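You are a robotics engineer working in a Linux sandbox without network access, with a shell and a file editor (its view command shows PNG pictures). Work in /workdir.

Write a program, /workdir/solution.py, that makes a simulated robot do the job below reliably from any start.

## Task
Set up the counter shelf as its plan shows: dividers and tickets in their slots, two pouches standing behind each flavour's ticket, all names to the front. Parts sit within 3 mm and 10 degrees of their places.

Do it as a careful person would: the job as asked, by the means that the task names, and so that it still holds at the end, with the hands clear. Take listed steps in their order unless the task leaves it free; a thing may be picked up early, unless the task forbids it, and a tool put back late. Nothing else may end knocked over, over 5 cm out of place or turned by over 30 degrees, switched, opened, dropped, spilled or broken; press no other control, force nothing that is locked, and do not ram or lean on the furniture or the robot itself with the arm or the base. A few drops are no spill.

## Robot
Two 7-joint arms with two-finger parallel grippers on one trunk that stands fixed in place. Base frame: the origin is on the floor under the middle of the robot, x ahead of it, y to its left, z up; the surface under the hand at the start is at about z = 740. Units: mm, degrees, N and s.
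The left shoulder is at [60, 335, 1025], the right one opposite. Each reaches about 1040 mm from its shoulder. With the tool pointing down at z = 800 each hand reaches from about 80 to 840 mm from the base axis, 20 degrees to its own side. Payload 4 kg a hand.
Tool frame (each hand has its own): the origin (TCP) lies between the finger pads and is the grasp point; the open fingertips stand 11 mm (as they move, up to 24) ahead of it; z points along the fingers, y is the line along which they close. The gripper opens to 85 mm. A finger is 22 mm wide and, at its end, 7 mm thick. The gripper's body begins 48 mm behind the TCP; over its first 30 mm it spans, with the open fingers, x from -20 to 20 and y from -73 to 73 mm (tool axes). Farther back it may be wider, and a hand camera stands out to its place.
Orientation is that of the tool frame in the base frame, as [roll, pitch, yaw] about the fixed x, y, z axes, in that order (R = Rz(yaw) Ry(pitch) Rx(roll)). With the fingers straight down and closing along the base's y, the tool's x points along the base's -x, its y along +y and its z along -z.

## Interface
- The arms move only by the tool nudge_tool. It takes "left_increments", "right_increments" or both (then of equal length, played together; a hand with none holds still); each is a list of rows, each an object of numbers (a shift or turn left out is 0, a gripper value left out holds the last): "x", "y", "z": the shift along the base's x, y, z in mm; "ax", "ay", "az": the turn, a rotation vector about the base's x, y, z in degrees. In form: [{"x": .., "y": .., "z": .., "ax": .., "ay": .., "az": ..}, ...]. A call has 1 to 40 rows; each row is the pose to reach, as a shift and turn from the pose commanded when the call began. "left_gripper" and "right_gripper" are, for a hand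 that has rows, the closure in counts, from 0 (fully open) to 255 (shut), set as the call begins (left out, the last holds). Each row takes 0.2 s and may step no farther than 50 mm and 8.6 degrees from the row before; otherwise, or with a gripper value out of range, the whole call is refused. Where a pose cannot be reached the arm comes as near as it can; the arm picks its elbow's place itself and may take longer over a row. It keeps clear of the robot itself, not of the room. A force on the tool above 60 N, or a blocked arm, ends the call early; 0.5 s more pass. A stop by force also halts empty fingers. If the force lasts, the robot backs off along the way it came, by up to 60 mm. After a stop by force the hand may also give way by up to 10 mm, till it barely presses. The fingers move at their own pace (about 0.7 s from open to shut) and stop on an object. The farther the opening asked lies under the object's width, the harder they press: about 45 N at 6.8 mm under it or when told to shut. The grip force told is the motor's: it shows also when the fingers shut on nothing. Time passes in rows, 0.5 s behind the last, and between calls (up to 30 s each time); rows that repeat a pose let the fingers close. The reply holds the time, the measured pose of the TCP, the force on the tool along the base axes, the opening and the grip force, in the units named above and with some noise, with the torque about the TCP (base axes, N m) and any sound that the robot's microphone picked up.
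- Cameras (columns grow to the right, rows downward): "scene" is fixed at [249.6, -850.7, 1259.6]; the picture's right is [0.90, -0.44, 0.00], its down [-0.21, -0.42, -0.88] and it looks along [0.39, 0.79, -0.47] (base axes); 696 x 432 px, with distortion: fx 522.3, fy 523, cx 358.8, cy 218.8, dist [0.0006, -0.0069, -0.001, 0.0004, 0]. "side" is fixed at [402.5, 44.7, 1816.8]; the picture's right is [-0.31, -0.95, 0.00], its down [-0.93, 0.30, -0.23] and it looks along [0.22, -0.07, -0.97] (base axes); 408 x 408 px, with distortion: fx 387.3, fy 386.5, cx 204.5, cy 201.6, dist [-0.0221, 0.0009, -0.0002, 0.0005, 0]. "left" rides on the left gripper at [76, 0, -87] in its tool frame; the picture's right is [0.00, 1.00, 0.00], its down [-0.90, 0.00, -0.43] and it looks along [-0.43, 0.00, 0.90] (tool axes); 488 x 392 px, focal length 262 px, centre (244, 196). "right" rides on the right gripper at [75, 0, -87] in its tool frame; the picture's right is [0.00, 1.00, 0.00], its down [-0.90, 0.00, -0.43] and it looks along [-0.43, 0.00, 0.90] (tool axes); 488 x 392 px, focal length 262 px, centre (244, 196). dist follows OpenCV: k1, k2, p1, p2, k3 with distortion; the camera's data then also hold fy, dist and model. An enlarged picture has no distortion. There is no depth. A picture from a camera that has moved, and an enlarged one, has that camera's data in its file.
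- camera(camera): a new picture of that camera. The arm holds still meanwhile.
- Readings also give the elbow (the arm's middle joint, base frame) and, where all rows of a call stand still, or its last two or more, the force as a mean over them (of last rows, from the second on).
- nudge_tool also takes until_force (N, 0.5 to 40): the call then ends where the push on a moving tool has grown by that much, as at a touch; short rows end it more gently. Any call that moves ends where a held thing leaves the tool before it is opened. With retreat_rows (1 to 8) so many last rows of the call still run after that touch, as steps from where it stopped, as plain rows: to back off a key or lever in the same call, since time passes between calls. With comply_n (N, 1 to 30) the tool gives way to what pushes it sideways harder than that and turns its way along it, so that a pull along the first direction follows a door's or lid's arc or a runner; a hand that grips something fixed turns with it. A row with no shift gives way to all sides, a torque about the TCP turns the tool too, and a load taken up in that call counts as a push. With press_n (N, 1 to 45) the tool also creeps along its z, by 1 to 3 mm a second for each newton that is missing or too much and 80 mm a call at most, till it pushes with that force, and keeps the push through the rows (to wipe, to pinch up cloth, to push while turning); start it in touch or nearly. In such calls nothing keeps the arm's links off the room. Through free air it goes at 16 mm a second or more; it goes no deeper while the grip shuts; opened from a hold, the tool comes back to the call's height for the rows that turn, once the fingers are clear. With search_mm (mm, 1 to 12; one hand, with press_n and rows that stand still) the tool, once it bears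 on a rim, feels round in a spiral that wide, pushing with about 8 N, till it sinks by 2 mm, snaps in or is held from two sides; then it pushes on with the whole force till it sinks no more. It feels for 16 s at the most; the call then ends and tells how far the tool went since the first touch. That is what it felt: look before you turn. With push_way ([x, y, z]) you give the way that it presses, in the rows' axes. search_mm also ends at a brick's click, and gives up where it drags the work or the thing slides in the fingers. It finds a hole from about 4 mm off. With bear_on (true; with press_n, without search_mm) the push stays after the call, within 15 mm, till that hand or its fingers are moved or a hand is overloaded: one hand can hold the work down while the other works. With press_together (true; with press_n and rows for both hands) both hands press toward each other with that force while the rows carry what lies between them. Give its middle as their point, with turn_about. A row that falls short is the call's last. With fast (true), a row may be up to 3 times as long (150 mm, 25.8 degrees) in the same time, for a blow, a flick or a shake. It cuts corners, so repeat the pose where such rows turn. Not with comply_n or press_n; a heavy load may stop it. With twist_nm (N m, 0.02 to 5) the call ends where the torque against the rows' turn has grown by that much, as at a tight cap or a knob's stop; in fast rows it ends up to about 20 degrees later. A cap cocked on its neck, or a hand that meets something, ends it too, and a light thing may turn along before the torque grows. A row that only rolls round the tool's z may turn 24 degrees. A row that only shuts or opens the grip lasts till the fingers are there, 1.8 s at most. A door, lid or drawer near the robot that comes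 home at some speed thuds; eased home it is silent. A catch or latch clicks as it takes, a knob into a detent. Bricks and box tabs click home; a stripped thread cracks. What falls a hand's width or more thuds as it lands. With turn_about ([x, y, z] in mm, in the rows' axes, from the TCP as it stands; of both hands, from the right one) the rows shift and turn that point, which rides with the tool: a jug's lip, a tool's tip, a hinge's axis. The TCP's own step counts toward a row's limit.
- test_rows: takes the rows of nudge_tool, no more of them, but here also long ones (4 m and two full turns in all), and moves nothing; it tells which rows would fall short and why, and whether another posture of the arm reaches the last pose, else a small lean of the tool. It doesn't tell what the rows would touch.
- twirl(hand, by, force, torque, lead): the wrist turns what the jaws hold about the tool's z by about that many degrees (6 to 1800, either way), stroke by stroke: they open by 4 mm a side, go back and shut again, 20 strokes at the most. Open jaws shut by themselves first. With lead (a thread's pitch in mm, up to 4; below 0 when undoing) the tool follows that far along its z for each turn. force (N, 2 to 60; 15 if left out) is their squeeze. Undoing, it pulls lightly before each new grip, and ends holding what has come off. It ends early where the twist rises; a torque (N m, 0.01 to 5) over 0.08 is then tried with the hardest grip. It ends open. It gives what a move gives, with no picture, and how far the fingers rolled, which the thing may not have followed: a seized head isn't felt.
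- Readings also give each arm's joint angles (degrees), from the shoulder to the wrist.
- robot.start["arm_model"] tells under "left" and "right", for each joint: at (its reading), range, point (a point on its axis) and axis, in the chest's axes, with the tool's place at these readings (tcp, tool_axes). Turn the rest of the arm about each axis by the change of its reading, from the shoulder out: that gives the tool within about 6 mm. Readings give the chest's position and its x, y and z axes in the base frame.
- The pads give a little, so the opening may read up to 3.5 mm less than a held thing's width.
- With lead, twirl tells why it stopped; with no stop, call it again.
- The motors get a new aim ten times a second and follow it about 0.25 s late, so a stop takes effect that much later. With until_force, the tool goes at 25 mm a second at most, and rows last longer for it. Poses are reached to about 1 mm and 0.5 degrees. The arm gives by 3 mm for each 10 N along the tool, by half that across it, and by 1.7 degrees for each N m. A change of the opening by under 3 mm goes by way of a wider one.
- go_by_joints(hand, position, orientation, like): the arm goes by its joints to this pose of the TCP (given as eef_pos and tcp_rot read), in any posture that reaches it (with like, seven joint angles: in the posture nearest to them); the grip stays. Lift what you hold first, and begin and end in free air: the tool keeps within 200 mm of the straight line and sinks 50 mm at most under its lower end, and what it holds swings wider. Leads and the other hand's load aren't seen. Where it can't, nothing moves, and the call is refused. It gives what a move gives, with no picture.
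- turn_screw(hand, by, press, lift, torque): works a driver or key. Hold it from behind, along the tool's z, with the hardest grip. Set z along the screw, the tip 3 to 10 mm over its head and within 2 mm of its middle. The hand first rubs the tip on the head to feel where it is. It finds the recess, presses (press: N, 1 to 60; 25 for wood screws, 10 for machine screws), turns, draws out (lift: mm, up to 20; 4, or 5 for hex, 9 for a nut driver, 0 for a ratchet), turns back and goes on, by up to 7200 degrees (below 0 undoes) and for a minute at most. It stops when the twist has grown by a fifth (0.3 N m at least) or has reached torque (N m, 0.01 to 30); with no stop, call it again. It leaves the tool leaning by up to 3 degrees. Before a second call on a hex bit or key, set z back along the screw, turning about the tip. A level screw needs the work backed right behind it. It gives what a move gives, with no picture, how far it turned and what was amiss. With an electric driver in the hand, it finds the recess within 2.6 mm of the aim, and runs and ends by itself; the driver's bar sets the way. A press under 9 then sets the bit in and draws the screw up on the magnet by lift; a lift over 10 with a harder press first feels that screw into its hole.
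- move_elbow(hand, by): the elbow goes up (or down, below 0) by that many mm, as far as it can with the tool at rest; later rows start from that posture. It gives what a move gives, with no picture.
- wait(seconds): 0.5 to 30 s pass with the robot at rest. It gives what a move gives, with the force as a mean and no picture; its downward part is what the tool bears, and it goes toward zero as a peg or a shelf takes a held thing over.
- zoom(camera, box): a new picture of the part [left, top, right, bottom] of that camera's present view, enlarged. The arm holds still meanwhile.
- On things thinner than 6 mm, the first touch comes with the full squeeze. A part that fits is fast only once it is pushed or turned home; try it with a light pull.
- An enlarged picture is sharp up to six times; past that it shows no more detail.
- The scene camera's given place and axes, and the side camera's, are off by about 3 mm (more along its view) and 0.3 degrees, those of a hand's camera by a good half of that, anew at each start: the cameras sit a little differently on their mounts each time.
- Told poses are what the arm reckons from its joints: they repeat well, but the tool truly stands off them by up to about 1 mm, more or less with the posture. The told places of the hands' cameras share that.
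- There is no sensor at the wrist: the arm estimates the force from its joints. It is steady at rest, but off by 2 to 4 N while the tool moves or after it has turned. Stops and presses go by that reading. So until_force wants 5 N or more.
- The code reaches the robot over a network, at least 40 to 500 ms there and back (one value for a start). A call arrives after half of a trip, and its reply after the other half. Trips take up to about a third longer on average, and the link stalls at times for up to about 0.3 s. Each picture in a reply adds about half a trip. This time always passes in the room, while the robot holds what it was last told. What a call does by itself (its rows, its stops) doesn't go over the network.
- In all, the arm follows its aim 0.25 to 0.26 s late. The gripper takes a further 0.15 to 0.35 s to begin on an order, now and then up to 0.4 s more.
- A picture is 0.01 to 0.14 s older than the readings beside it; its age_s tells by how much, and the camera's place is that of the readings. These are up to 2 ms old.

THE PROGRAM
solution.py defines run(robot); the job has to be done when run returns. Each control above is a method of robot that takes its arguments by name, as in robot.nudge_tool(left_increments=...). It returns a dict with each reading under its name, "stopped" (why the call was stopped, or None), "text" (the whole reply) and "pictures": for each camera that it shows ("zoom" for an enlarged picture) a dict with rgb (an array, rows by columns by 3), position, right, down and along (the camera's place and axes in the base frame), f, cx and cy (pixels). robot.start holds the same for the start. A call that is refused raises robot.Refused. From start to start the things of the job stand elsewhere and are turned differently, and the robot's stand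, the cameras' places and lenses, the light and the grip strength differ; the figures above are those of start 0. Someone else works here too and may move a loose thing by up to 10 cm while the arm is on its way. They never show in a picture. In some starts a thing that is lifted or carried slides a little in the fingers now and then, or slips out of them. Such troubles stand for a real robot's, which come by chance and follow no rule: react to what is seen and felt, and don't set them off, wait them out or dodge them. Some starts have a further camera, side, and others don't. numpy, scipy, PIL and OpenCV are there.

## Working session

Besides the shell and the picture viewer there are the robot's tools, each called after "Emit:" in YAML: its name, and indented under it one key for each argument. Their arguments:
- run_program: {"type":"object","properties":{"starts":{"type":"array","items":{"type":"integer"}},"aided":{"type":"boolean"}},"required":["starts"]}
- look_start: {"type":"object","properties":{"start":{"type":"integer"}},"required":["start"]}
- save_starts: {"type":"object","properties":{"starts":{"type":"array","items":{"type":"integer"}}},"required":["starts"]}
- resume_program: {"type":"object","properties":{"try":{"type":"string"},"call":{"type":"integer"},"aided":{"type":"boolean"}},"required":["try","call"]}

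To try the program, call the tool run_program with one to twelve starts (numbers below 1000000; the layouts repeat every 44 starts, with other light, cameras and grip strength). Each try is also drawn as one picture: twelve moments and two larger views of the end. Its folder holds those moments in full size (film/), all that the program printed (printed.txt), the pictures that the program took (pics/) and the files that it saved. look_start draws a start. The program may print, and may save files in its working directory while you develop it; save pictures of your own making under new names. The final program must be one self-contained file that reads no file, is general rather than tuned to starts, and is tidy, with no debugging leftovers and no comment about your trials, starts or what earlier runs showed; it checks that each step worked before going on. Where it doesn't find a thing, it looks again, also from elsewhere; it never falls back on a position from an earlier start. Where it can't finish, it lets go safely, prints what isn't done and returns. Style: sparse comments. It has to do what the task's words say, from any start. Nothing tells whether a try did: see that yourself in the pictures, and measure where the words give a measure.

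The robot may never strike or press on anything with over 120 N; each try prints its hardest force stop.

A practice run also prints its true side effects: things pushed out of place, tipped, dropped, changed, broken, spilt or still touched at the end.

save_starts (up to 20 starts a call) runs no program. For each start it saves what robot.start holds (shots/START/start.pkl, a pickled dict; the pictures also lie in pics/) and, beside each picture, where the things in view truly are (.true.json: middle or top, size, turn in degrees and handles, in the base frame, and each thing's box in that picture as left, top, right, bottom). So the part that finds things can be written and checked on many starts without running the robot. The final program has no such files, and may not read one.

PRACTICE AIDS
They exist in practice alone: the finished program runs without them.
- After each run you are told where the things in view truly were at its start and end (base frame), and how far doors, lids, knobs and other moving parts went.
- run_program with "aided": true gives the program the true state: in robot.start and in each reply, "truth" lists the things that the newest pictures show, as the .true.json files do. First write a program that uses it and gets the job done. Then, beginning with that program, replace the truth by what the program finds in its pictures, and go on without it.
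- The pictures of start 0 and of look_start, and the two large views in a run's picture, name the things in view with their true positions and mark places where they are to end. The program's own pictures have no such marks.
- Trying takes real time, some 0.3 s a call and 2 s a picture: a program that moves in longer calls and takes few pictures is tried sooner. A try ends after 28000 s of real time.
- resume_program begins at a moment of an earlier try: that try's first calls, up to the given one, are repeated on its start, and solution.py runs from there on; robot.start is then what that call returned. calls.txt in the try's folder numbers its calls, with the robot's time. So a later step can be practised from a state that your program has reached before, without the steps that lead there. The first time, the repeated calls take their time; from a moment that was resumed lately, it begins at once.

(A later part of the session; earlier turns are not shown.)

```bash
cd /workdir/dev && cat p3_vision.py
```

```text
# ---------------------------------------------------------------- vision

WOOD = np.array([150, 116, 80], np.float32)
Fit = namedtuple('Fit', 'pose support count')


def tints(rgb):
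    red, green, blue = np.moveaxis(np.log(rgb + 12), -1, 0)
    return np.stack([np.log(rgb.mean(-1) + 12), red - green, green - blue], -1)


def balance(rgb):
    """The gains that give the table, which fills most of the picture, its known colour."""
    colours = rgb.reshape(-1, 3)
    _, red, yellow = tints(colours).T
    wooden = (red > 0.06) & (yellow > 0.15)
    return WOOD / np.median(colours[wooden], 0) if wooden.mean() > 0.02 else np.float32(1)


def likeness(rgb):
    """How likely each colour is under each ink (last axis)."""
    light, red, yellow = np.moveaxis(tints(rgb), -1, 0)[..., None]
    light_0, red_0, yellow_0, *spreads = np.array(list(COLOURS.values()), np.float32).T
    hue = np.arctan2(yellow_0, red_0)
    red, yellow = red - red_0, yellow - yellow_0
    offsets = (light - light_0, red * np.cos(hue) + yellow * np.sin(hue),
               yellow * np.cos(hue) - red * np.sin(hue))
    distance = sum((offset / spread) ** 2 for offset, spread in zip(offsets, spreads))
    return (1 + distance / 5) ** -4 * np.sqrt(5e-4 / np.prod(spreads, 0))


class View:
    """A picture with its camera's pose and the parts of the robot that may hide things."""

    def __init__(self, picture, pose, gain, robot):
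        self.rgb = cv2.GaussianBlur(picture['rgb'].astype(np.float32) * gain, (0, 0), 0.7)
        self.pose, self.robot, self.anchored = pose, robot, False
        self.focal, self.centre = picture['f'], np.array([picture['cx'], picture['cy']]) - 0.5
        self.size = np.array(self.rgb.shape[1::-1])

    @property
    def eye(self):
        return self.pose[:3, 3]

    def project(self, points):
        local = (points - self.eye) @ self.pose[:3, :3]
        depth = np.maximum(local[..., 2], 1)
        return local[..., :2] / depth[..., None] * self.focal + self.centre, depth

    def rays(self, pixels):
        return np.c_[(pixels - self.centre) / self.focal, np.ones(len(pixels))] @ self.pose[:3, :3].T

    def contains(self, pixels):
        return ((pixels >= 3) & (pixels < self.size - 4)).all(-1)

    def sample(self, pixels):
        flat = pixels.astype(np.float32).reshape(len(pixels), -1, 2)
        found = cv2.remap(self.rgb, flat, None, cv2.INTER_LINEAR, borderMode=cv2.BORDER_REPLICATE)
        return found.reshape(pixels.shape[:-1] + (3,))

    def sees(self, points, cover):
        seen = self.contains(self.project(points)[0])
        seen[seen] = (self.robot + cover).hit(self.eye, points[seen] - self.eye) > 1
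        return seen

    def visible_outline(self, shape, pose, cover):
        outline = shape.outline
        sight = unit(apply(inv(pose), self.eye) - outline.points)
        printed = dot(outline.normals, outline.beyond) < -0.99
        chosen = np.nonzero((dot(outline.normals, sight) > 0.3 * printed)
                            & (dot(outline.beyond, sight) <= 0))[0]
        if shape.hollow:
            cover = cover + shape.boxes.at(pose).grown(-0.2)
        return chosen[self.sees(apply(pose, outline.points[chosen]), cover)]

    def find_edges(self, shape, pose, chosen, reach):
        """For outline points: the plane through the eye and the edge seen near each, and its worth."""
        outline, each = shape.outline, np.arange(len(chosen))
        points = apply(pose, outline.points[chosen])
        pixels, depth = self.project(points)
        along = unit(self.project(points + outline.tangents[chosen] @ pose[:3, :3].T)[0] - pixels)
        stride = np.clip(reach * self.focal / depth / 12, 0.6, 4)[:, None]
        outward = np.c_[-along[:, 1], along[:, 0]] * stride
        across = pixels[:, None] + np.arange(-17, 18)[:, None] * outward[:, None]
        beside = np.arange(-2, 3)[:, None] * (along * np.maximum(stride, 1))[:, None, None]
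        profile = self.sample(across[:, :, None] + beside).mean(2)

        before, after = profile[:, 2:-6] + profile[:, 3:-5], profile[:, 5:-3] + profile[:, 6:-2]
        change = (after - before) / ((after + before) / 2 + 50)
        grey = change.mean(-1)
        contrast = np.sqrt(grey ** 2 + 3 * ((change - grey[..., None]) ** 2).sum(-1))
        slope = norm(after - before, axis=-1)

        alike = likeness(profile)
        own = np.sqrt(alike[each, :, outline.inks[chosen]] / (alike.max(-1) + 0.003))
        own = (own[:, :-3] + own[:, 1:-2] + own[:, 2:-1] + own[:, 3:]) / 4
        inside, outside = own[:, :-7], own[:, 7:]
        worth = np.tanh(np.maximum(contrast[:, 1:-1] - 0.02, 0) / 0.13)
        worth *= 0.1 + 0.4 * inside + 0.6 * np.maximum(inside - outside, 0)
        worth *= (slope[:, 1:-1] >= slope[:, :-2]) & (slope[:, 1:-1] >= slope[:, 2:])
        mm = np.arange(-12, 13) * stride * (depth / self.focal)[:, None]
        best = (worth * np.exp(-0.7 * (mm / reach) ** 2)).argmax(1)
        left, peak, right = (slope[each, best + k] for k in range(3))
        offset = best - 12 + np.clip((right - left) / (4 * peak - 2 * left - 2 * right + 1e-6), -1, 1)
        pixels = pixels + offset[:, None] * outward
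        planes = unit(np.cross(self.rays(pixels), self.rays(pixels + 10 * along)))
        return planes, worth[each, best], depth / self.focal


def fit_outline(views, shape, start, cover, freedom, axes=None, reaches=(6, 4, 2.5, 1.5, 1.5)):
    """Moves a shape onto the edges in the views; freedom is its expected play along and about the axes."""
    if axes is None:
        axes = shift(*apply(start, shape.middle))
    stiffness = np.diag(1 / np.square(freedom))
    step, pose, back = np.zeros(6), start, inv(axes)
    for reach in reaches:
        found = []
        for view in views:
            chosen = view.visible_outline(shape, pose, cover)
            if len(chosen):
                planes, worth, grain = view.find_edges(shape, pose, chosen, reach)
                doubt = norm(pose[:3, 3] - view.eye) / 600
                trust = 1 / (1 + 4 * grain ** 2 + doubt ** 2 * len(chosen) / 8)
                found.append((shape.outline.points[chosen], planes, planes @ view.eye, worth, grain, trust))
        if not found:
            return Fit(start, 0.0, 0)
        model, planes, levels, worth, grain, trust = map(np.concatenate, zip(*found))
        for scale in (reach, reach / 2, reach / 3, reach / 3):
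            points = apply(pose, model)
            misses = dot(points, planes) - levels
            normals = planes @ axes[:3, :3]
            slopes = np.c_[normals, np.radians(np.cross(apply(back, points) - step[:3], normals))]
            weighted = slopes.T * trust * worth / (1 + (misses / (scale + grain / 2)) ** 2) ** 2
            step -= np.linalg.solve(weighted @ slopes + stiffness, weighted @ misses + stiffness @ step)
            pose = axes @ motion(step) @ back @ start
    misses = dot(apply(pose, model), planes) - levels
    agreeing = np.minimum(worth / 0.35, 1) * np.exp(-(misses / (1.1 + grain)) ** 2)
    return Fit(pose, agreeing.mean(), len(model))


def fit_widely(views, shape, start, cover, freedom, stride, axes=None, rounds=1):
    """Like fit_outline, but also tries starts a stride aside along the first two axes."""
    ways = np.eye(3)[:2] if axes is None else axes[:3, :2].T
    best = Fit(start, -1.0, 0)
    for _ in range(rounds):
        before = best
        for step in itertools.product((0, -stride, stride), repeat=2):
            fit = fit_outline(views, shape, shift(*step @ ways) @ before.pose, cover, freedom, axes,
                              (stride, stride / 2))
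            if fit.support > best.support + 0.02:
                best = fit
        if best is before:
            break
    return fit_outline(views, shape, best.pose, cover, freedom, axes, (3, 2, 1.5))


def fit_pads(view, pads, tool):
    outline = pads.outline
    inward = np.cross(outline.normals, outline.tangents) * 0.8
    offsets = np.mgrid[-6:6.1:0.75, -6:6.1:0.75, -10:10.1:2].reshape(3, -1).T @ view.pose[:3, :3].T
    inside, outside = (tints(view.sample(view.project(apply(tool, points) + offsets[:, None])[0]))[..., 0]
                       for points in (outline.points + inward, outline.points - inward))
    behind_tips = outline.points[:, 2] < 0
    best = np.clip(inside - outside, -1, 0.8)[:, behind_tips].sum(1).argmax()
    return fit_outline([view], pads, shift(*offsets[best]) @ tool, Boxes(),
                       (10, 10, 20, 0.05, 0.05, 3), view.pose, (1.5, 1, 1))


class Evidence:
    """For each pixel of a view and each ink: how much better than the background it explains the pixel."""

    def __init__(self, view, table):
        self.view = view
        self.columns, rows = view.size // 2
        self.rays = view.rays(np.mgrid[:rows, :self.columns].reshape(2, -1)[::-1].T * 2 + 0.5)
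        small = cv2.resize(view.rgb[:2 * rows, :2 * self.columns], None, fx=0.5, fy=0.5)
        self.alike = likeness(small.reshape(-1, 3))
        self.free = view.robot.hit(view.eye, self.rays)
        anything, on_table = self.alike.max(1), np.isfinite(table.hit(view.eye, self.rays))
        self.alike[:, [INK['steel'], INK['walnut']]] += 0.08 * anything[:, None]
        self.rival = np.where(on_table, self.alike[:, INK['wood']], anything) + 0.12 * anything + 0.003

    def add(self, boxes, colour=None):
        """Makes boxes part of the background; without a colour they explain whatever shows there."""
        depth = boxes.hit(self.view.eye, self.rays)
        shown = np.nonzero(depth < self.free)[0]
        alike = self.alike[shown, INK[colour]] if colour else self.alike[shown].max(1)
        self.rival[shown] = np.maximum(self.rival[shown], 1.12 * alike)
        self.free = np.minimum(self.free, depth + 6)

    def gain(self, cells, inks):
        return np.clip(np.log((self.alike[cells, inks] + 0.002) / self.rival[cells]), -2, 2) / 2

    def score(self, skin, poses):
        """The evidence for a skin at each pose, and the area seen."""
        turns = poses[:, :3, :3].transpose(0, 2, 1)
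        points = skin.points @ turns + poses[:, None, :3, 3]
        pixels, depth = self.view.project(points)
        seen = self.view.contains(pixels)
        cells = ((pixels + 0.5) / 2).astype(int)
        cells = (cells[..., 1] * self.columns + cells[..., 0]) * seen
        sight = turns @ unit(self.view.eye - points.mean(1))[..., None]
        areas = np.maximum(sight[..., 0] @ skin.normals.T, 0) * skin.areas
        areas *= seen & (depth < self.free[cells])
        return np.array([dot(areas, self.gain(cells, skin.inks)), areas.sum(1)])

    def proposals(self, shape, floors, count, rng):
        """Resting poses that put some patch of the skin on a pixel of its colour."""
        skin, stances = shape.skin, np.array([shape.resting(stance, 0) for stance in shape.stances])
        poses = motion(rng.uniform(0, 360, (count, 1)) * np.eye(6)[5]) @ rng.choice(stances, count)
        patches, cells = rng.integers(len(skin.inks), size=count), np.zeros(count, int)
        for ink in np.unique(skin.inks):
            chance = np.maximum(self.gain(slice(None), ink), 0.01) ** 2 * (self.rays[:, 2] < -0.25)
            chance = np.cumsum(chance * (self.free > 150), dtype=float)
            chosen = skin.inks[patches] == ink
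            cells[chosen] = np.searchsorted(chance, rng.uniform(0, chance[-1], chosen.sum()))
        rays, eye = self.rays[cells], self.view.eye
        poses[:, 2, 3] += TABLE_Z + rng.choice(floors, count)
        points = dot(poses[:, :3, :3], skin.points[patches, None]) + poses[:, :3, 3]
        poses[:, :3, 3] += eye + rays * (points[:, 2:] - eye[2]) / rays[:, 2:] - points
        return poses[dot(dot(poses[:, :3, :3], skin.normals[patches, None]), rays) < 0]


def search(shape, evidences, loose, rng):
    """The poses at which a shape's colours fit the views best; a loose thing may lie tilted."""
    floors = (0, 0, 4, 10, 20, 45) if loose else (0,)
    poses = np.concatenate([evidence.proposals(shape, floors, 6000 // len(evidences), rng)
                            for evidence in evidences])
    patches = rng.permutation(len(shape.skin.inks))[:140]
    skin = Skin(*(part[patches] for part in shape.skin))
    for spread, kept in ((12, 120), (9, 80), (7, 60), (5, 50), (4, 40), (3, 30), (2, 30), (0, 6)):
        middles = poses[:, :3, :3] @ shape.middle + poses[:, :3, 3]
        scores = sum(evidence.score(skin, poses)[0] for evidence in evidences)
        scores *= np.interp(shape.lowest(poses) - TABLE_Z, (15, 55, 110), (1, 0.85, 0))
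        order = np.argsort(-scores)
        kinds = np.c_[middles / 25, poses[:, :3, :2].reshape(-1, 6) * 1.5].round()[order]
        firsts = np.sort(np.unique(kinds, axis=0, return_index=True)[1])
        if not spread:
            return poses[order[firsts[:kept]]]
        parents = np.repeat(order[np.union1d(firsts[:kept], np.arange(kept // 3))], 8)
        steps = rng.normal(0, spread, (len(parents), 6)) * (0.7, 0.7, 0.5, 1.2, 1.2, 1.2)
        steps[::8] = 0
        steps[::2 if loose else 1, 2:5] = 0
        poses = poses[parents]
        poses[:, :3, 3] -= middles[parents]
        poses = motion(steps) @ poses
        poses[:, :3, 3] += middles[parents]
        poses[:, 2, 3] += np.maximum(TABLE_Z - shape.lowest(poses), 0)
```

```bash
cd /workdir/dev && cat p4_arm.py
```

```text
# ---------------------------------------------------------------- arms

FORWARD = turn('x', 180)
UPPER_ARM, FOREARM, WRIST_TO_TCP = 421.0, 314.4, 309.5
FULLY_OPEN = 85.2


class Setback(Exception):
    """A step didn't work as planned."""


def swing_and_twist(pose):
    """The tool's lean from straight down, and its turn from having the camera ahead."""
    z = pose[:3, 2]
    swing = unit(np.cross(-UP, z)) * angle(-UP, z)
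    x = Rotation.from_rotvec(-swing, degrees=True).apply(pose[:3, 0])
    return swing, np.degrees(np.arctan2(x[1], x[0]))


def camera_pose(picture):
    pose = shift(*picture['position'])
    axes = np.c_[picture['right'], picture['down'], picture['along']]
    pose[:3, :3] = Rotation.from_matrix(axes).as_matrix()
    return pose


class Rig:
    """The robot and its latest readings."""

    def __init__(self, robot):
        self.robot, self.reading = robot, robot.start
        self.arms = left, right = Arm(self, 'left'), Arm(self, 'right')
        left.other, right.other = right, left

    def call(self, control, **arguments):
        try:
            self.reading = getattr(self.robot, control)(**arguments)
        except self.robot.Refused as refusal:
            raise Setback(str(refusal)) from refusal


class Arm:
    def __init__(self, rig, name):
        self.rig, self.name = rig, name
        self.side = 1 if name == 'left' else -1
        start = rig.reading
        shoulder = np.array(start['arm_model'][name]['point'][1])
        self.shoulder = start['chest position'] + shoulder @ np.array(start['chest axes'])
        self.aim, self.error = self.pose, np.eye(4)
        self.other = self.load = self.hold = None
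        self.camera = Camera(self, start['pictures'][name])

    def read(self, what):
        return np.array(self.rig.reading[f'{self.name}_{what}'])

    @property
    def pose(self):
        return shift(*self.read('eef_pos')) @ turn('xyz', self.read('tcp_rot'))

    @property
    def width(self):
        return float(self.read('gripper_width'))

    def boxes(self):
        wrist, elbow = apply(self.pose, (0, 0, -WRIST_TO_TCP)), self.read('elbow')
        return (hand_boxes(self.width).at(self.pose) + bar(wrist, elbow, 48, 48)
                + bar(elbow, self.shoulder, 50, 50))

    def strain(self, poses):
        """How near poses take the arm to the ends of its joints; inf where beyond."""
        x, z = poses[..., :3, 0], poses[..., :3, 2]
        line = poses[..., :3, 3] - WRIST_TO_TCP * z - self.shoulder
        reach, way = norm(line, axis=-1, keepdims=True), unit(line)
        along = (UPPER_ARM ** 2 - FOREARM ** 2 + reach ** 2) / (2 * reach)
        rise = np.sqrt(np.maximum(UPPER_ARM ** 2 - along ** 2, 0))
        forearm = unit(line - along * way - rise * unit(UP - way * way[..., 2:]))
        bend = angle(forearm, z)
        roll = angle(forearm - z * dot(forearm, z)[..., None], x)
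        level_x = x - (z - UP) * x[..., 2:] / np.minimum(z[..., 2:] - 1, -0.1)
        twist = np.abs(np.degrees(np.arctan2(level_x[..., 1], level_x[..., 0])))
        total = 0
        for value, easy, end in ((reach[..., 0], 670, 729), (reach[..., 0], 380, 280),
                                 (bend, 95, 113), (bend, 45, 16), (roll, 115, 160),
                                 (twist, 130, 160)):
            used = np.maximum((value - easy) / (end - easy), 0)
            total = total + np.where(used > 1, np.inf, 2 * used ** 2)
        return total

    def raised(self, pose, height):
        """The pose at no less than that height, drawn in where it would be out of reach."""
        pose = shift(z=max(0, height - pose[2, 3])) @ pose
        line = apply(pose, (0, 0, -WRIST_TO_TCP)) - self.shoulder
        excess = norm(line[:2]) - np.sqrt(729 ** 2 - line[2] ** 2)
        return shift(*-max(excess, 0) * unit(line[:2])) @ pose

    def glide(self, poses, mm=40.0, degrees=7.5):
        """Evenly spaced poses along the legs between poses, without the first."""
        marks = [np.hstack([pose[:3, 3], *swing_and_twist(pose)]) for pose in poses]
        path = []
        for a, b in zip(marks, marks[1:]):
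            leg = b - a
            count = int(max(norm(leg[:3]) / mm, (norm(leg[3:6]) + abs(leg[6])) / degrees)) + 1
            for mark in np.linspace(a, b, count + 1)[1:]:
                path.append(motion(mark[:6]) @ turn('z', mark[6]) @ FORWARD)
        return path

    def rows(self, path):
        rows, spin = [], np.zeros(3)
        for pose in path:
            step = step_between(self.aim, pose)
            if norm(step[3:] - spin) > 180:
                step[3:] -= 360 * unit(step[3:])
            spin = step[3:]
            rows.append(dict(zip(('x', 'y', 'z', 'ax', 'ay', 'az'), step.round(3).tolist())))
        return {f'{self.name}_increments': rows}

    def can_follow(self, poses):
        path = self.glide([self.aim, *poses], 200, 30)
        try:
            return 'every row is in reach' in self.rig.robot.test_rows(**self.rows(path))['text']
        except self.rig.robot.Refused:
            return False

    def follow(self, poses, mm=40.0, **options):
        """Moves through the poses; tells why it was stopped, if it was."""
        path = self.glide([self.aim, *poses, poses[-1]], mm)
        while path:
            part, path = path[:40], path[40:]
            self.rig.call('nudge_tool', **self.rows(part), **options)
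            if self.rig.reading['stopped'] or not near(self.pose, part[-1], 6, 3):
                self.aim = self.pose
                return self.rig.reading['stopped'] or 'the arm fell short'
            # The aim follows the readings only in part, as the joints stick by a little.
            drift = motion(step_between(part[-1], self.pose) / 4)
            self.aim = placed(drift @ part[-1], part[-1][:3, 3] + drift[:3, 3])
        return None

    def go(self, *poses, **options):
        stopped = self.follow(poses, **options)
        if stopped:
            raise Setback(f'{self.name} hand: {stopped}')

    def unwind(self, pose):
        """Goes to the pose by the joints, ending with the elbow up and the wrist unwound."""
        x, y, _ = apply(pose, (0, 0, -WRIST_TO_TCP)) - self.shoulder
        angles = Rotation.from_matrix(pose[:3, :3]).as_euler('xyz', degrees=True)
        self.rig.call('go_by_joints', hand=self.name, position=pose[:3, 3].tolist(),
                      orientation=angles.tolist(),
                      like=[float(np.degrees(np.arctan2(-y, x))), 0, 0, 100, 0, 70, 0])
        self.aim = self.pose

    def set_opening(self, width):
        counts = int(np.clip(round((FULLY_OPEN - width) / 0.336), 0, 255))
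        self.rig.call('nudge_tool', **self.rows([self.aim] * 2), **{f'{self.name}_gripper': counts})


class Camera:
    """The camera on a hand."""

    def __init__(self, arm, picture):
        self.arm, self.gain, self.correction = arm, np.float32(1), np.eye(4)
        self.mount = inv(arm.pose) @ camera_pose(picture)
        self.wide = View(picture, self.mount, self.gain, Boxes())

    def look(self, points=None):
        """A new view, enlarged onto the points if any are given."""
        robot, arm = self.arm.rig.robot, self.arm
        if points is None:
            picture = robot.camera(camera=arm.name)['pictures'][arm.name]
        else:
            size = self.wide.size
            pixels = np.clip(self.wide.project(apply(inv(arm.pose), points))[0], 0, size)
            half = size / 2 * max((np.ptp(pixels, axis=0) / size).max(), 1 / 6)
            middle = np.clip((pixels.min(0) + pixels.max(0)) / 2, half, size - half)
            box = np.r_[middle - half, middle + half].round().astype(int).tolist()
            picture = robot.zoom(camera=arm.name, box=box)['pictures']['zoom']
        hiding = (arm.boxes() + arm.other.boxes()).grown(1)
        return View(picture, arm.error @ camera_pose(picture) @ self.correction, self.gain, hiding)

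    def calibrate(self):
        """Finds how the camera sits on its mount, from where it sees the open finger pads."""
        pads, tool = Pads(), self.arm.pose
        view = self.look(apply(tool, pads.outline.points * (1, 1.15, 1.3)))
        view.robot = Boxes()
        fit = fit_pads(view, pads, tool)
        if fit.support > 0.4:
            self.correction = inv(view.pose) @ tool @ inv(fit.pose) @ view.pose

    def facing(self, eye, target):
        """The easiest pose of the tool that shows the target from the eye, above the fingers."""
        z = unit(target - eye)
        x = unit(np.cross(z, (1, 0, 0.5)))
        sight = shift(*eye)
        sight[:3, :3] = np.c_[x, np.cross(z, x), z]
        tools = np.array([sight @ turn('z', roll) @ turn('x', -12) @ inv(self.mount)
                          for roll in range(0, 360, 10)])
        twists = np.array([swing_and_twist(tool)[1] for tool in tools])
        leans = angle(tools[:, :3, 2], -UP)
        return tools[np.argmin(self.arm.strain(tools) + (twists / 150) ** 2 + (leans / 60) ** 2)]
```

```bash
cd /workdir/dev && cat p5_counter.py
```

```text
# ---------------------------------------------------------------- the counter

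SLIDING = (10, 10, 0.01, 0.01, 0.01, 10)
TUMBLING = (8, 8, 5, 10, 10, 10)
PLAN_COLUMNS = (-160, -95, -32, 31)


class Sighting(namedtuple('Sighting', 'pose edges colour area oddness')):
    """A fitted pose, how well edges and colours bear it out, and the share of the skin in view."""

    @property
    def merit(self):
        return self.edges + self.colour / 2 - self.oddness

    @property
    def credible(self):
        return self.merit > 0.55 and self.area > 0.08


class Counter:
    """What is known of the things on the table; a pose of None means not found."""

    def __init__(self):
        self.rng = np.random.default_rng(0)
        self.table = self.front = None
        tray = tray_shape()
        self.card = Thing('plan', Fixture('white', [(-210, 210, 0, 2, 0, 297)]))
        self.frame, self.rack = Thing('frame', frame_shape()), Thing('rack', rack_shape())
        self.fixtures = [self.frame, self.rack, Thing('tray', tray), Thing('tray', tray)]
        self.shapes = {'divider': Plate(102, 'white', labelled=False)}
        for flavour, design in FLAVOURS.items():
            self.shapes[f'{flavour} ticket'] = Plate(60, design.band, labelled=True)
            self.shapes[f'{flavour} pouch'] = Pouch(design)
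        self.order = list(FLAVOURS)
        self.loose = [Thing(name, self.shapes[name]) for name, _ in self.layout()]

    def layout(self):
        rows = list(zip(ROW_X, self.order))
        return ([('divider', shift(x, DIVIDER_Y, SHELF_Z) @ turn('z', 90)) for x in DIVIDER_X]
                + [(f'{flavour} ticket', shift(x, TICKET_Y, SHELF_Z)) for x, flavour in rows]
                + [(f'{flavour} pouch', shift(x, y, SHELF_Z))
                   for y in (BACK_CELL_Y, FRONT_CELL_Y) for x, flavour in rows])

    def places(self):
        return [Thing(name, self.shapes[name], self.frame.pose @ pose) for name, pose in self.layout()]

    def known(self, without=None):
        return [thing for thing in self.fixtures + self.loose
                if thing.pose is not None and thing is not without]

    def missing(self):
        return [thing for thing in self.fixtures + self.loose if thing.pose is None]

    def boxes(self, without=None):
        return sum((thing.boxes() for thing in self.known(without)), Boxes())

    def obstacles(self, without=None):
        depth, length, _ = self.table.halves[0]
        wall = Boxes.spanning((-length - 200, -length - 30, -500, 2 * depth, -100, 1000)).at(self.front)
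        return self.boxes(without) + self.card.boxes().grown(8) + wall + self.table

    def floor(self, point):
        """The height of the flat surface under a point."""
        for fixture in self.fixtures:
            half = fixture.shape.boxes.halves[0]
            if fixture.pose is not None and (abs(apply(inv(fixture.pose), point)) < half)[:2].all():
                return TABLE_Z + 2 * half[2]
        return TABLE_Z

    def settled(self, shape, pose):
        """The nearest pose in which the shape rests flat on what is under it."""
        up = max((pose[:3, :3] @ stance[2, :3] for stance in shape.stances), key=lambda way: way[2])
        middle = apply(pose, shape.middle)
        levelled = motion(np.r_[middle, unit(np.cross(up, UP)) * angle(up, UP)]) @ shift(*-middle) @ pose
        return shape.resting(levelled, self.floor(middle))

    def find_table(self, views):
        """Finds the table, the middle of its front edge and the plan card that stands on it."""
        grid = np.moveaxis(np.mgrid[0:1500:8, -1200:1200:8, TABLE_Z:TABLE_Z + 1][..., 0], 0, -1)
        wooden = np.zeros(grid.shape[:2], np.uint8)
        for view in views:
            pixels = view.project(grid)[0]
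            wooden |= view.contains(pixels) & (likeness(view.sample(pixels)).argmax(-1) == INK['wood'])
        points = grid[cv2.morphologyEx(wooden, cv2.MORPH_OPEN, np.ones((7, 7))) > 0]
        if len(points) < 3000:
            return False
        (x0, y0, _), (x1, y1, _) = np.percentile(points, (0.3, 99.7), axis=0)
        self.table = Boxes.spanning((x0, x1, y0, y1, TABLE_Z - 30, TABLE_Z))
        self.front = shift(x0, (y0 + y1) / 2, TABLE_Z) @ turn('z', -90)
        fits = [fit_outline(views, self.card.shape, self.front @ shift(x, y, 5) @ turn('x', -30),
                            Boxes(), (40, 40, 0.5, 0.2, 0.2, 5), reaches=(25, 15, 8, 4, 2))
                for x in range(-100, 101, 50) for y in range(500, 751, 40)]
        best = max(fits, key=lambda fit: fit.support)
        self.card.pose = best.pose
        return best.support > 0.4

    def read_plan(self, views):
        """Reads the order of the flavours from the colours of the plan's columns."""
        patch = np.array([(x, 0, z) for x in (-10, 0, 10) for z in (42, 69, 245, 255)])
        bands = [INK[design.band] for design in FLAVOURS.values()]
        votes = np.zeros((len(PLAN_COLUMNS), len(COLOURS)))
        for view, (column, x) in itertools.product(views, enumerate(PLAN_COLUMNS)):
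            points = apply(self.card.pose, patch + (x, 0, 0))
            inks = likeness(view.sample(view.project(points)[0])).argmax(-1)
            np.add.at(votes[column], inks, view.sees(points, Boxes()))
        self.order = [list(FLAVOURS)[k] for k in linear_sum_assignment(-votes[:, bands])[1]]

    def look(self, arm, points=None):
        """A new view, with the error of the arm's pose taken out as far as the frame shows it."""
        view, frame = arm.camera.look(points), self.frame
        if frame.pose is not None:
            fit = fit_widely([view], frame.shape, frame.pose, self.boxes(frame),
                             (1.5, 1.5, 1.5, 0.3, 0.3, 0.3), 5, view.pose)
            if fit.count > 80 and fit.support > 0.4:
                correction = frame.pose @ inv(fit.pose)
                view.pose, arm.error, view.anchored = correction @ view.pose, correction @ arm.error, True
        return view

    def fit(self, thing, start, views, cover):
        """Fits a thing's outline, as resting flat unless the views speak against that."""
        shape = thing.shape
        if shape.hollow:
            return fit_outline(views, shape, start, cover, SLIDING)
        rest = self.settled(shape, start)
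        free = Fit(start, 0.0, 0)
        if shape.distance(rest, start) > 1:
            free = fit_outline(views, shape, start, cover, TUMBLING, reaches=(8, 6, 4, 2.5, 1.5, 1.5))
            rest = self.settled(shape, free.pose)
            if shape.distance(rest, free.pose) > 12:
                return free
        flat = fit_outline(views, shape, rest, cover, SLIDING, reaches=(5, 2.5, 1.5))
        return flat if flat.support >= 0.85 * free.support else free

    def seats(self, shape):
        """The places in the frame and the rack that are made for a shape."""
        seats = [] if self.rack.pose is None else [self.rack.pose @ slot for slot in shape.slots]
        if self.frame.pose is not None:
            seats += [place.pose for place in self.places() if place.shape is shape]
        return seats

    def oddness(self, shape, pose, cover):
        """How much speaks against a pose before looking: that it floats, pierces or balances."""
        if shape.hollow or any(shape.distance(pose, seat) < 10 for seat in self.seats(shape)):
            return 0.0
        gap = shape.boxes.at(pose).gap(cover + self.table + self.card.boxes())
        flat = shape.distance(pose, self.settled(shape, pose)) < 1
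        steady = flat and (isinstance(shape, Pouch) or abs(pose[2, 1]) > 0.9)
        return 0.1 + 0.1 * (not steady) + 0.3 * (abs(gap) > 6)

    def judge(self, thing, start, evidences):
        shape, cover = thing.shape, self.boxes(thing)
        fit = self.fit(thing, start, [evidence.view for evidence in evidences], cover)
        sums = np.zeros(2)
        for evidence in evidences:
            seen = evidence.view.sees(apply(fit.pose, shape.skin.points), cover)
            if seen.any():
                sums += evidence.score(Skin(*(part[seen] for part in shape.skin)), fit.pose[None])[:, 0]
        return Sighting(fit.pose, fit.support, sums[0] / (sums[1] + 1), sums[1] / shape.skin.areas.sum(),
                        self.oddness(shape, fit.pose, cover))

    def sightings(self, thing, evidences):
        shape, views = thing.shape, [evidence.view for evidence in evidences]
        starts = list(search(shape, evidences, not shape.hollow, self.rng))
        if shape.hollow:
            starts = [start @ turn('z', yaw) for start in starts[:2] for yaw in (0, 90, 180, 270)]
            starts = [fit_widely(views, shape, start, self.boxes(thing), (20, 20, 0.01, 0.01, 0.01, 10),
                                 14, rounds=4).pose for start in starts if start[0, 1] > 0.7]
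        else:
            starts += self.seats(shape)
        return [self.judge(thing, start, evidences) for start in starts]

    def take_stock(self, views, tolerance=2.5):
        """Checks the known things against new views, and searches these for the others."""
        evidences = [Evidence(view, self.table) for view in views]

        def explain(boxes, colour=None):
            for evidence in evidences:
                evidence.add(boxes, colour)

        explain(self.card.boxes().grown(4))
        for group in (self.fixtures, self.loose):
            for thing in [thing for thing in group if thing.pose is not None]:
                sighting = self.judge(thing, thing.pose, evidences)
                if sighting.area > 0.12 and sighting.merit < 0.35:
                    thing.pose = None
                elif sighting.credible and thing.shape.distance(sighting.pose, thing.pose) > tolerance:
                    thing.pose = sighting.pose
            for thing in sorted(group, key=lambda thing: (thing.pose is None, -thing.shape.skin.areas.sum())):
                if thing.pose is None:
                    found = [sighting for sighting in self.sightings(thing, evidences) if sighting.credible]
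                    if not found:
                        continue
                    thing.pose = max(found, key=lambda sighting: sighting.merit).pose
                explain(thing.boxes(), thing.shape.colour if thing.shape.hollow else None)
                if thing is self.frame:
                    explain(Boxes.spanning(*FRAME_WALLS).at(thing.pose), 'black')
```

```bash
cd /workdir/dev && cat p6_job.py; cat d_log.py d_survey.py v.py build.py
```

```text
# ---------------------------------------------------------------- planning

STAND_OFF = shift(z=-60)
Carry = namedtuple('Carry', 'cost thing arm grasp target')


def crowding(tool, grasp, obstacles):
    """The cost of the hand's nearness to things as it comes in, shuts and lifts; inf if it would touch."""
    shut, opened = hand_boxes(grasp.width, 5), hand_boxes(grasp.opening, 5)
    sweep = (shut.at(tool) + shut.at(shift(z=40) @ tool) + opened.at(tool)
             + opened.at(tool @ shift(z=-30)) + opened.at(tool @ STAND_OFF))
    gap = sweep.gap(obstacles, 15)
    return 3 / (gap + 0.5) if gap > 0.2 else np.inf


def reach_cost(arm, tools):
    return arm.strain(np.array([tools, tools @ STAND_OFF, shift(z=60) @ tools])).max(0)


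class Planner:
    def __init__(self, rig, counter):
        self.rig, self.counter = rig, counter

    def costs(self, shape, poses, obstacles):
        """The cost of holding a shape at each of some like poses (rows) by each arm and grasp."""
        tools = np.array(poses)[:, None] @ np.array([grasp.tool for grasp in shape.grasps])
        costs = np.stack([reach_cost(arm, tools) for arm in self.rig.arms], 1)
        for k, grasp in enumerate(shape.grasps):
            if np.isfinite(costs[..., k]).any():
                costs[..., k] += grasp.cost / 2 + crowding(tools[0, k], grasp, obstacles)
        return costs.reshape(len(poses), -1)

    def rests(self, thing):
        """For each stance of a thing, poses on the free part of the table."""
        boxes, shape = self.counter.boxes(thing), thing.shape
        spots = [self.counter.frame.pose @ shift(x, y)
                 for x in (-260, -170, -80, 80, 170, 260) for y in (-290, -350)]
        room = Boxes.spanning((-55, 55, -55, 55, 0, 110))
        spots = [spot for spot in spots if room.at(spot).gap(boxes) > 0]
        return [[shape.resting(spot @ turn('z', yaw) @ stance @ shift(*-shape.middle))
                 for spot in spots for yaw in range(0, 360, 20)] for stance in shape.stances]

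    def carry(self, thing, goal):
        """The first carry on the easiest way to the goal, or to a rest if there is no goal."""
        shape, obstacles = thing.shape, self.counter.obstacles(thing)
        ends = [] if goal is None else [goal @ twin for twin in shape.twins if twin[2, 2] > 0]
        rests = self.rests(thing)
        targets = ends + sum(rests, [])
        costs = np.vstack([self.costs(shape, [end], obstacles) for end in ends]
                          + [self.costs(shape, poses, TABLE) + 1.5 for poses in rests])
        to_go = np.where(np.arange(len(targets)) < (len(ends) or len(targets)), 0, np.inf)
        for _ in range(2):
            to_go = np.minimum(to_go, (costs + (costs + to_go[:, None]).min(0)).min(1))
        totals = self.costs(shape, [thing.pose], obstacles) + costs + to_go[:, None]
        options = list(itertools.product(self.rig.arms, shape.grasps))
        while np.isfinite(totals.min()):
            row, column = np.unravel_index(totals.argmin(), totals.shape)
            arm, grasp = options[column]
            tool = targets[row] @ grasp.tool
            others = self.counter.boxes(thing) + arm.other.boxes().grown(50)
            if row < len(ends) or crowding(tool, grasp, others) < 0.25:
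                return Carry(totals[row, column], thing, arm, grasp, targets[row])
            totals[row, column] = np.inf
        return None

    def route(self, arm, target):
        """Poses that lead up, across and down to the target, clear of everything."""
        obstacles = self.counter.obstacles(arm.load)
        body = hand_boxes(arm.width)
        if arm.load:
            body += arm.load.shape.boxes.at(arm.hold)

        def gap(*poses):
            return min(body.at(pose).gap(obstacles) for pose in [poses[0]] + arm.glide(poses, 20, 5))

        least_up, least_down = (min(gap(pose) - 1, 3) for pose in (arm.aim, target))
        detour = [shift(430, 250 * arm.side, 1000) @ FORWARD]
        for between, height in itertools.product(([], detour), (0, 860, 900, 940, 980, 1030)):
            up, over = arm.raised(arm.aim, height), arm.raised(target, height)
            poses = [up, *between, over, target]
            if (gap(up, *between, over) > 18 and gap(arm.aim, up) > least_up
                    and gap(over, target) > least_down and arm.can_follow(poses)):
                return poses
        raise Setback(f'no way for the {arm.name} hand')


# ---------------------------------------------------------------- the job

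class Job:
    def __init__(self, robot):
        self.rig = Rig(robot)
        self.counter = Counter()
        self.planner = Planner(self.rig, self.counter)

    def travel(self, arm, target):
        arm.go(*self.planner.route(arm, target), mm=28 if arm.load else 40)

    def lookout(self, arm, target=(0, -50, 30)):
        eye, target = apply(self.counter.frame.pose, [(-400 * arm.side, -270, 450), target])
        return arm.camera.facing(eye, target)

    def pick(self, arm, thing, grasp):
        arm.set_opening(grasp.opening)
        self.travel(arm, thing.pose @ grasp.tool @ STAND_OFF)
        self.counter.look_at(thing, arm)
        tool = thing.pose @ grasp.tool
        arm.go(tool @ shift(z=-35), mm=15)
        arm.go(tool, mm=6, until_force=12)
        arm.set_opening(grasp.width - thing.shape.squeeze)
        if abs(arm.width - grasp.width) > 2 + grasp.width / 12:
            raise Setback(f'no hold on the {thing.name}')
        arm.load, arm.hold = thing, inv(grasp.tool)
        arm.go(shift(z=25) @ tool, mm=6, until_force=15)

    def put(self, arm, grasp, target):
        thing = arm.load
        self.travel(arm, shift(z=65) @ target @ inv(arm.hold))
        self.counter.look_at_load(arm)
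        arm.go(shift(z=65) @ target @ inv(arm.hold), shift(z=20) @ target @ inv(arm.hold), mm=6, until_force=10)
        self.counter.look_at_load(arm)
        arm.follow([shift(z=19) @ target @ inv(arm.hold), shift(z=-1) @ target @ inv(arm.hold)], mm=3,
                   until_force=thing.shape.seating_force)
        thing.pose = arm.pose @ arm.hold
        arm.set_opening(grasp.opening)
        arm.load = None
        arm.go(arm.aim @ STAND_OFF, mm=12)
        self.counter.look_at(thing, arm)

    def run(self):
        counter = self.counter
        for arm in self.rig.arms:
            arm.camera.calibrate()
            arm.unwind(arm.camera.facing(np.array([400, 380 * arm.side, 1200]), np.array([620, 0, TABLE_Z])))
        counter.take_stock([arm.camera.look() for arm in self.rig.arms])
        for x in (-325, 325, 0):
            for arm in self.rig.arms:
                self.travel(arm, self.lookout(arm, (x, -50, 30)))
            region = apply(counter.frame.pose, CUBE * (170, 150, 40) + (x, -70, 40))
            counter.take_stock([arm.camera.look(region) for arm in self.rig.arms])
        for _ in range(24):
            places = counter.places()
            def fills(t, p):
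                return t.shape is p.shape and any(near(t.pose @ w, p.pose, 4, 8) for w in t.shape.twins)
            todo = [p for p in places if not any(fills(t, p) for t in counter.loose)]
            if not todo:
                break
            spare = [t for t in counter.loose if t.shape is todo[0].shape and not any(fills(t, p) for p in places)]
            carry = min(filter(None, (self.planner.carry(t, todo[0].pose) for t in spare)), key=lambda c: c.cost)
            arm = carry.arm
            try:
                self.pick(arm, carry.thing, carry.grasp)
                self.put(arm, carry.grasp, carry.target)
            except Setback as setback:
                print(setback)
                arm.set_opening(carry.grasp.opening)
                arm.load = None
                arm.go(arm.aim @ STAND_OFF)
            self.travel(arm, self.lookout(arm))
            counter.take_stock([arm.camera.look(region) for arm in self.rig.arms])


def run(robot):
    Job(robot).run()


# ---- development only
import pickle, time, traceback, builtins
_log=open('log.txt','w'); _shots=[]; _S={'truth':{}, 'tag':'', 'job':None}
np.set_printoptions(precision=1,suppress=True,linewidth=200)
def log(*a): builtins.print(*a,file=_log,flush=True)
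def print(*a): builtins.print(*a); log('PRINT',*a)
def _call(self,control,_o=Rig.call,**kw):
    try: _o(self,control,**kw)
    except Setback as e: log('REFUSED',control,e); raise
    r=self.reading; h=kw.get('hand') or ('left' if 'left_increments' in kw else 'right')
    extra=[l for l in r['text'].split('\n') if not l.startswith(('left_','right_','chest','clock'))and 'joints allow' not in l and l!=r['stopped']]
    log('   ',r['clock'],h[0],control[0],{k:v for k,v in kw.items() if k in('until_force','press_n',h+'_gripper')} or '',r[h+'_eef_pos'],'q',np.round(r[h+'_joint angles']).astype(int),'F',r[h+'_force'],'w',r[h+'_gripper_width'],r[h+'_gripper_force'],*extra)
Rig.call=_call
class _Robot:
    def __init__(s,r): s.r=r
    def __getattr__(s,n):
        f=getattr(s.r,n)
        if n=='test_rows':
            def g(**k):
                r=f(**k)
                if 'every row is in reach' not in r['text']: log('    TEST',r['text'][:300].replace('\n',' | '))
                return r
            return g
        if n not in('camera','zoom'): return f
        def g(**k):
            r=f(**k); _S['last']=r; return r
        return g
def _look(self,points=None,_o=Camera.look):
    v=_o(self,points); r=_S['last']; p=dict(list(r['pictures'].values())[0]); arms=self.arm.rig.arms
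    p['png']=cv2.imencode('.png',p.pop('rgb'))[1]
    c=_S['job'].counter
    p.update(cam=self.arm.name,tag=_S['tag'],truth=r.get('truth'),pose=v.pose.copy(),gain=self.gain,boxes=(v.robot.poses,v.robot.halves),
        T={a.name:a.pose for a in arms},w={a.name:a.width for a in arms},hold={a.name:(c.loose.index(a.load),a.hold) for a in arms if a.load},
        known=[(t.name,t.pose) for t in c.fixtures+c.loose],clock=self.arm.rig.reading['clock'])
    v.truth=p['truth']; v.index=len(_shots); _shots.append(p); return v
Camera.look=_look
def tname(t): return t['name'].replace('small ','').replace('row ','').replace('counter shelf ','')
def tpose(t):
    c=shift(*t['centre'])@turn('z',t['yaw']+(90 if 'divider' in t['name'] else 0))
    if t['tilt']>45: c=c@turn('x',t['tilt']*np.sign(t['yaw']))
    c=c@shift(z=-t['size'][2]/2)
    if 'frame' in t['name']: c[2,3]=740
    return c
def _pick(self,arm,thing,grasp,_o=Job.pick):
    log('PICK',thing.name,arm.name,thing.middle(),'width %.1f'%grasp.width,'approach',(grasp.tool[:3,2]*100).round()); return _o(self,arm,thing,grasp)
Job.pick=_pick
def _carry(self,thing,goal,*a,_o=Planner.carry):
    t=time.time(); c=_o(self,thing,goal,*a)
    log('PLAN',thing.name,thing.middle(),c and ('%.1f'%c.cost,c.arm.name,c.target[:3,3].round().tolist(),c.target[:3,2].round(1).tolist()),'%.1fs'%(time.time()-t)); return c
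Planner.carry=_carry
def run(robot):
    t=time.time()
    try:
        _S['job']=job=Job(_Robot(robot)); job.run()
    except Exception: print(traceback.format_exc())
    pickle.dump((robot.start,_shots),open('shots.pkl','wb')); print('real',round(time.time()-t),'cpu',round(time.process_time()),'pics',len(_shots))
def _run(self):
    c=self.counter; arms=self.rig.arms
    for arm in arms:
        arm.camera.calibrate()
    for arm in arms:
        arm.unwind(arm.camera.facing(np.array([400, 380 * arm.side, 1200]), np.array([620, 0, TABLE_Z])))
    V=[]
    for arm in arms:
        v=arm.camera.look(); arm.camera.gain=balance(v.rgb); v.rgb*=arm.camera.gain; V.append(v)
    print(c.find_table(V))
    for van in ((350,105,440),(240,420,430)):
        for x in (-325,325,0):
            for arm in arms:
                try: self.travel(arm,arm.camera.facing(*apply(c.front,[(-van[0]*arm.side,*van[1:]),(x,340,20)])))
                except Setback as e: print(van,x,e)
            for y in ((400,130) if van[0]==350 else (400,)):
                for arm in arms: arm.camera.look(apply(c.front,CUBE*(170,140,40)+(x,y,40)))
        if van[0]==350:
            for arm in arms: arm.camera.look(apply(c.front,CUBE*(160,70,20)+(0,330,20)))
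Job.run=_run
import subprocess,sys,json,glob,time
subprocess.run([sys.executable,'/workdir/dev/build.py','lib.py','p1_geom.py','p2_shapes.py','p3_vision.py','p4_arm.py','p5_counter.py','p6_job.py'],check=True)
from u import *
from lib import *
np.set_printoptions(precision=2,suppress=True,linewidth=170)
def camT(p):
    T=shift(*p['position']);T[:3,:3]=Rotation.from_matrix(np.c_[p['right'],p['down'],p['along']]).as_matrix();return T
def tpose(t):
    c=shift(*t['centre'])@turn('z',t['yaw']+(90 if 'divider' in t['name'] else 0))
    if t['tilt']>45: c=c@turn('x',t['tilt']*np.sign(t['yaw']))
    c=c@shift(z=-t['size'][2]/2)
    if 'frame' in t['name']: c[2,3]=740
    return c
def draw(v,items,cover=Boxes(),sc=1,im=None):
    if im is None: im=cv2.resize(np.clip(v.rgb[...,::-1]*1.15,0,255).astype('u1'),None,fx=sc,fy=sc,interpolation=cv2.INTER_CUBIC)
    for sh,T,col in items:
        ch=v.visible_outline(sh,T,cover)
        for u in (v.project(apply(T,sh.outline.points[ch]))[0]+.5)*sc-.5: cv2.circle(im,tuple((u*16).round().astype(int)),14,col,-1,cv2.LINE_AA,4)
    return im
def gain_of(p): return WOOD/np.median(p['rgb'][:90].reshape(-1,3),0).astype('f')
def tname(t): return t['name'].replace('small ','').replace('row ','').replace('counter shelf ','')
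class Run:
    def __init__(s,name):
        s.name=name;s.start,s.S=load(name); s.gain={}
        for i,p in enumerate(s.S):
            if p['f']<263 and p['cam'] not in s.gain: s.gain[p['cam']]=balance(cv2.imdecode(p['png'],1).astype('f'))
        s.things=s.start.get('truth') or []
        s.frame=tpose(s.things[0]) if s.things else None
    def view(s,i):
        p=dict(s.S[i]);p['rgb']=cv2.imdecode(p['png'],1);v=View(p,p['pose'].copy(),s.gain[p['cam']],Boxes(*p['boxes']));v.p=p;v.index=i;return v
    def truth(s,i): return [Thing(tname(t),C.shapes.get(tname(t),C.frame.shape),tpose(t)) for t in s.S[i]['truth']]
C=Counter()
def rect(v,T,ra,rb,s,gain=1.3,grid=10):
    """picture resampled on the x-z plane of T (z up)"""
    A,B=np.meshgrid(np.arange(ra[0],ra[1],1/s),np.arange(rb[1],rb[0],-1/s))
    im=np.clip(v.sample(v.project(apply(T,np.stack([A,0*A,B],-1)))[0])[...,::-1]*gain,0,255).astype('u1').copy()
    xs=range(-(-ra[0]//grid)*grid,ra[1],grid);zs=range(-(-rb[0]//grid)*grid,rb[1],grid)
    for x in xs:
        cv2.putText(im,str(x),(int((x-ra[0])*s)-8,12),0,.38,(0,255,255))
        for z in zs: cv2.drawMarker(im,(int((x-ra[0])*s),int((rb[1]-z)*s)),(0,0,255),0,5)
    for z in zs: cv2.putText(im,str(z),(0,int((rb[1]-z)*s)+4),0,.38,(0,255,255))
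    return im
import sys,os
os.chdir('/workdir/dev')
s=''.join(open(f).read() for f in sys.argv[2:]).replace('#COLOURS\n',open('colours.txt').read())
open(sys.argv[1],'w').write(s); compile(s,'x','exec')
```

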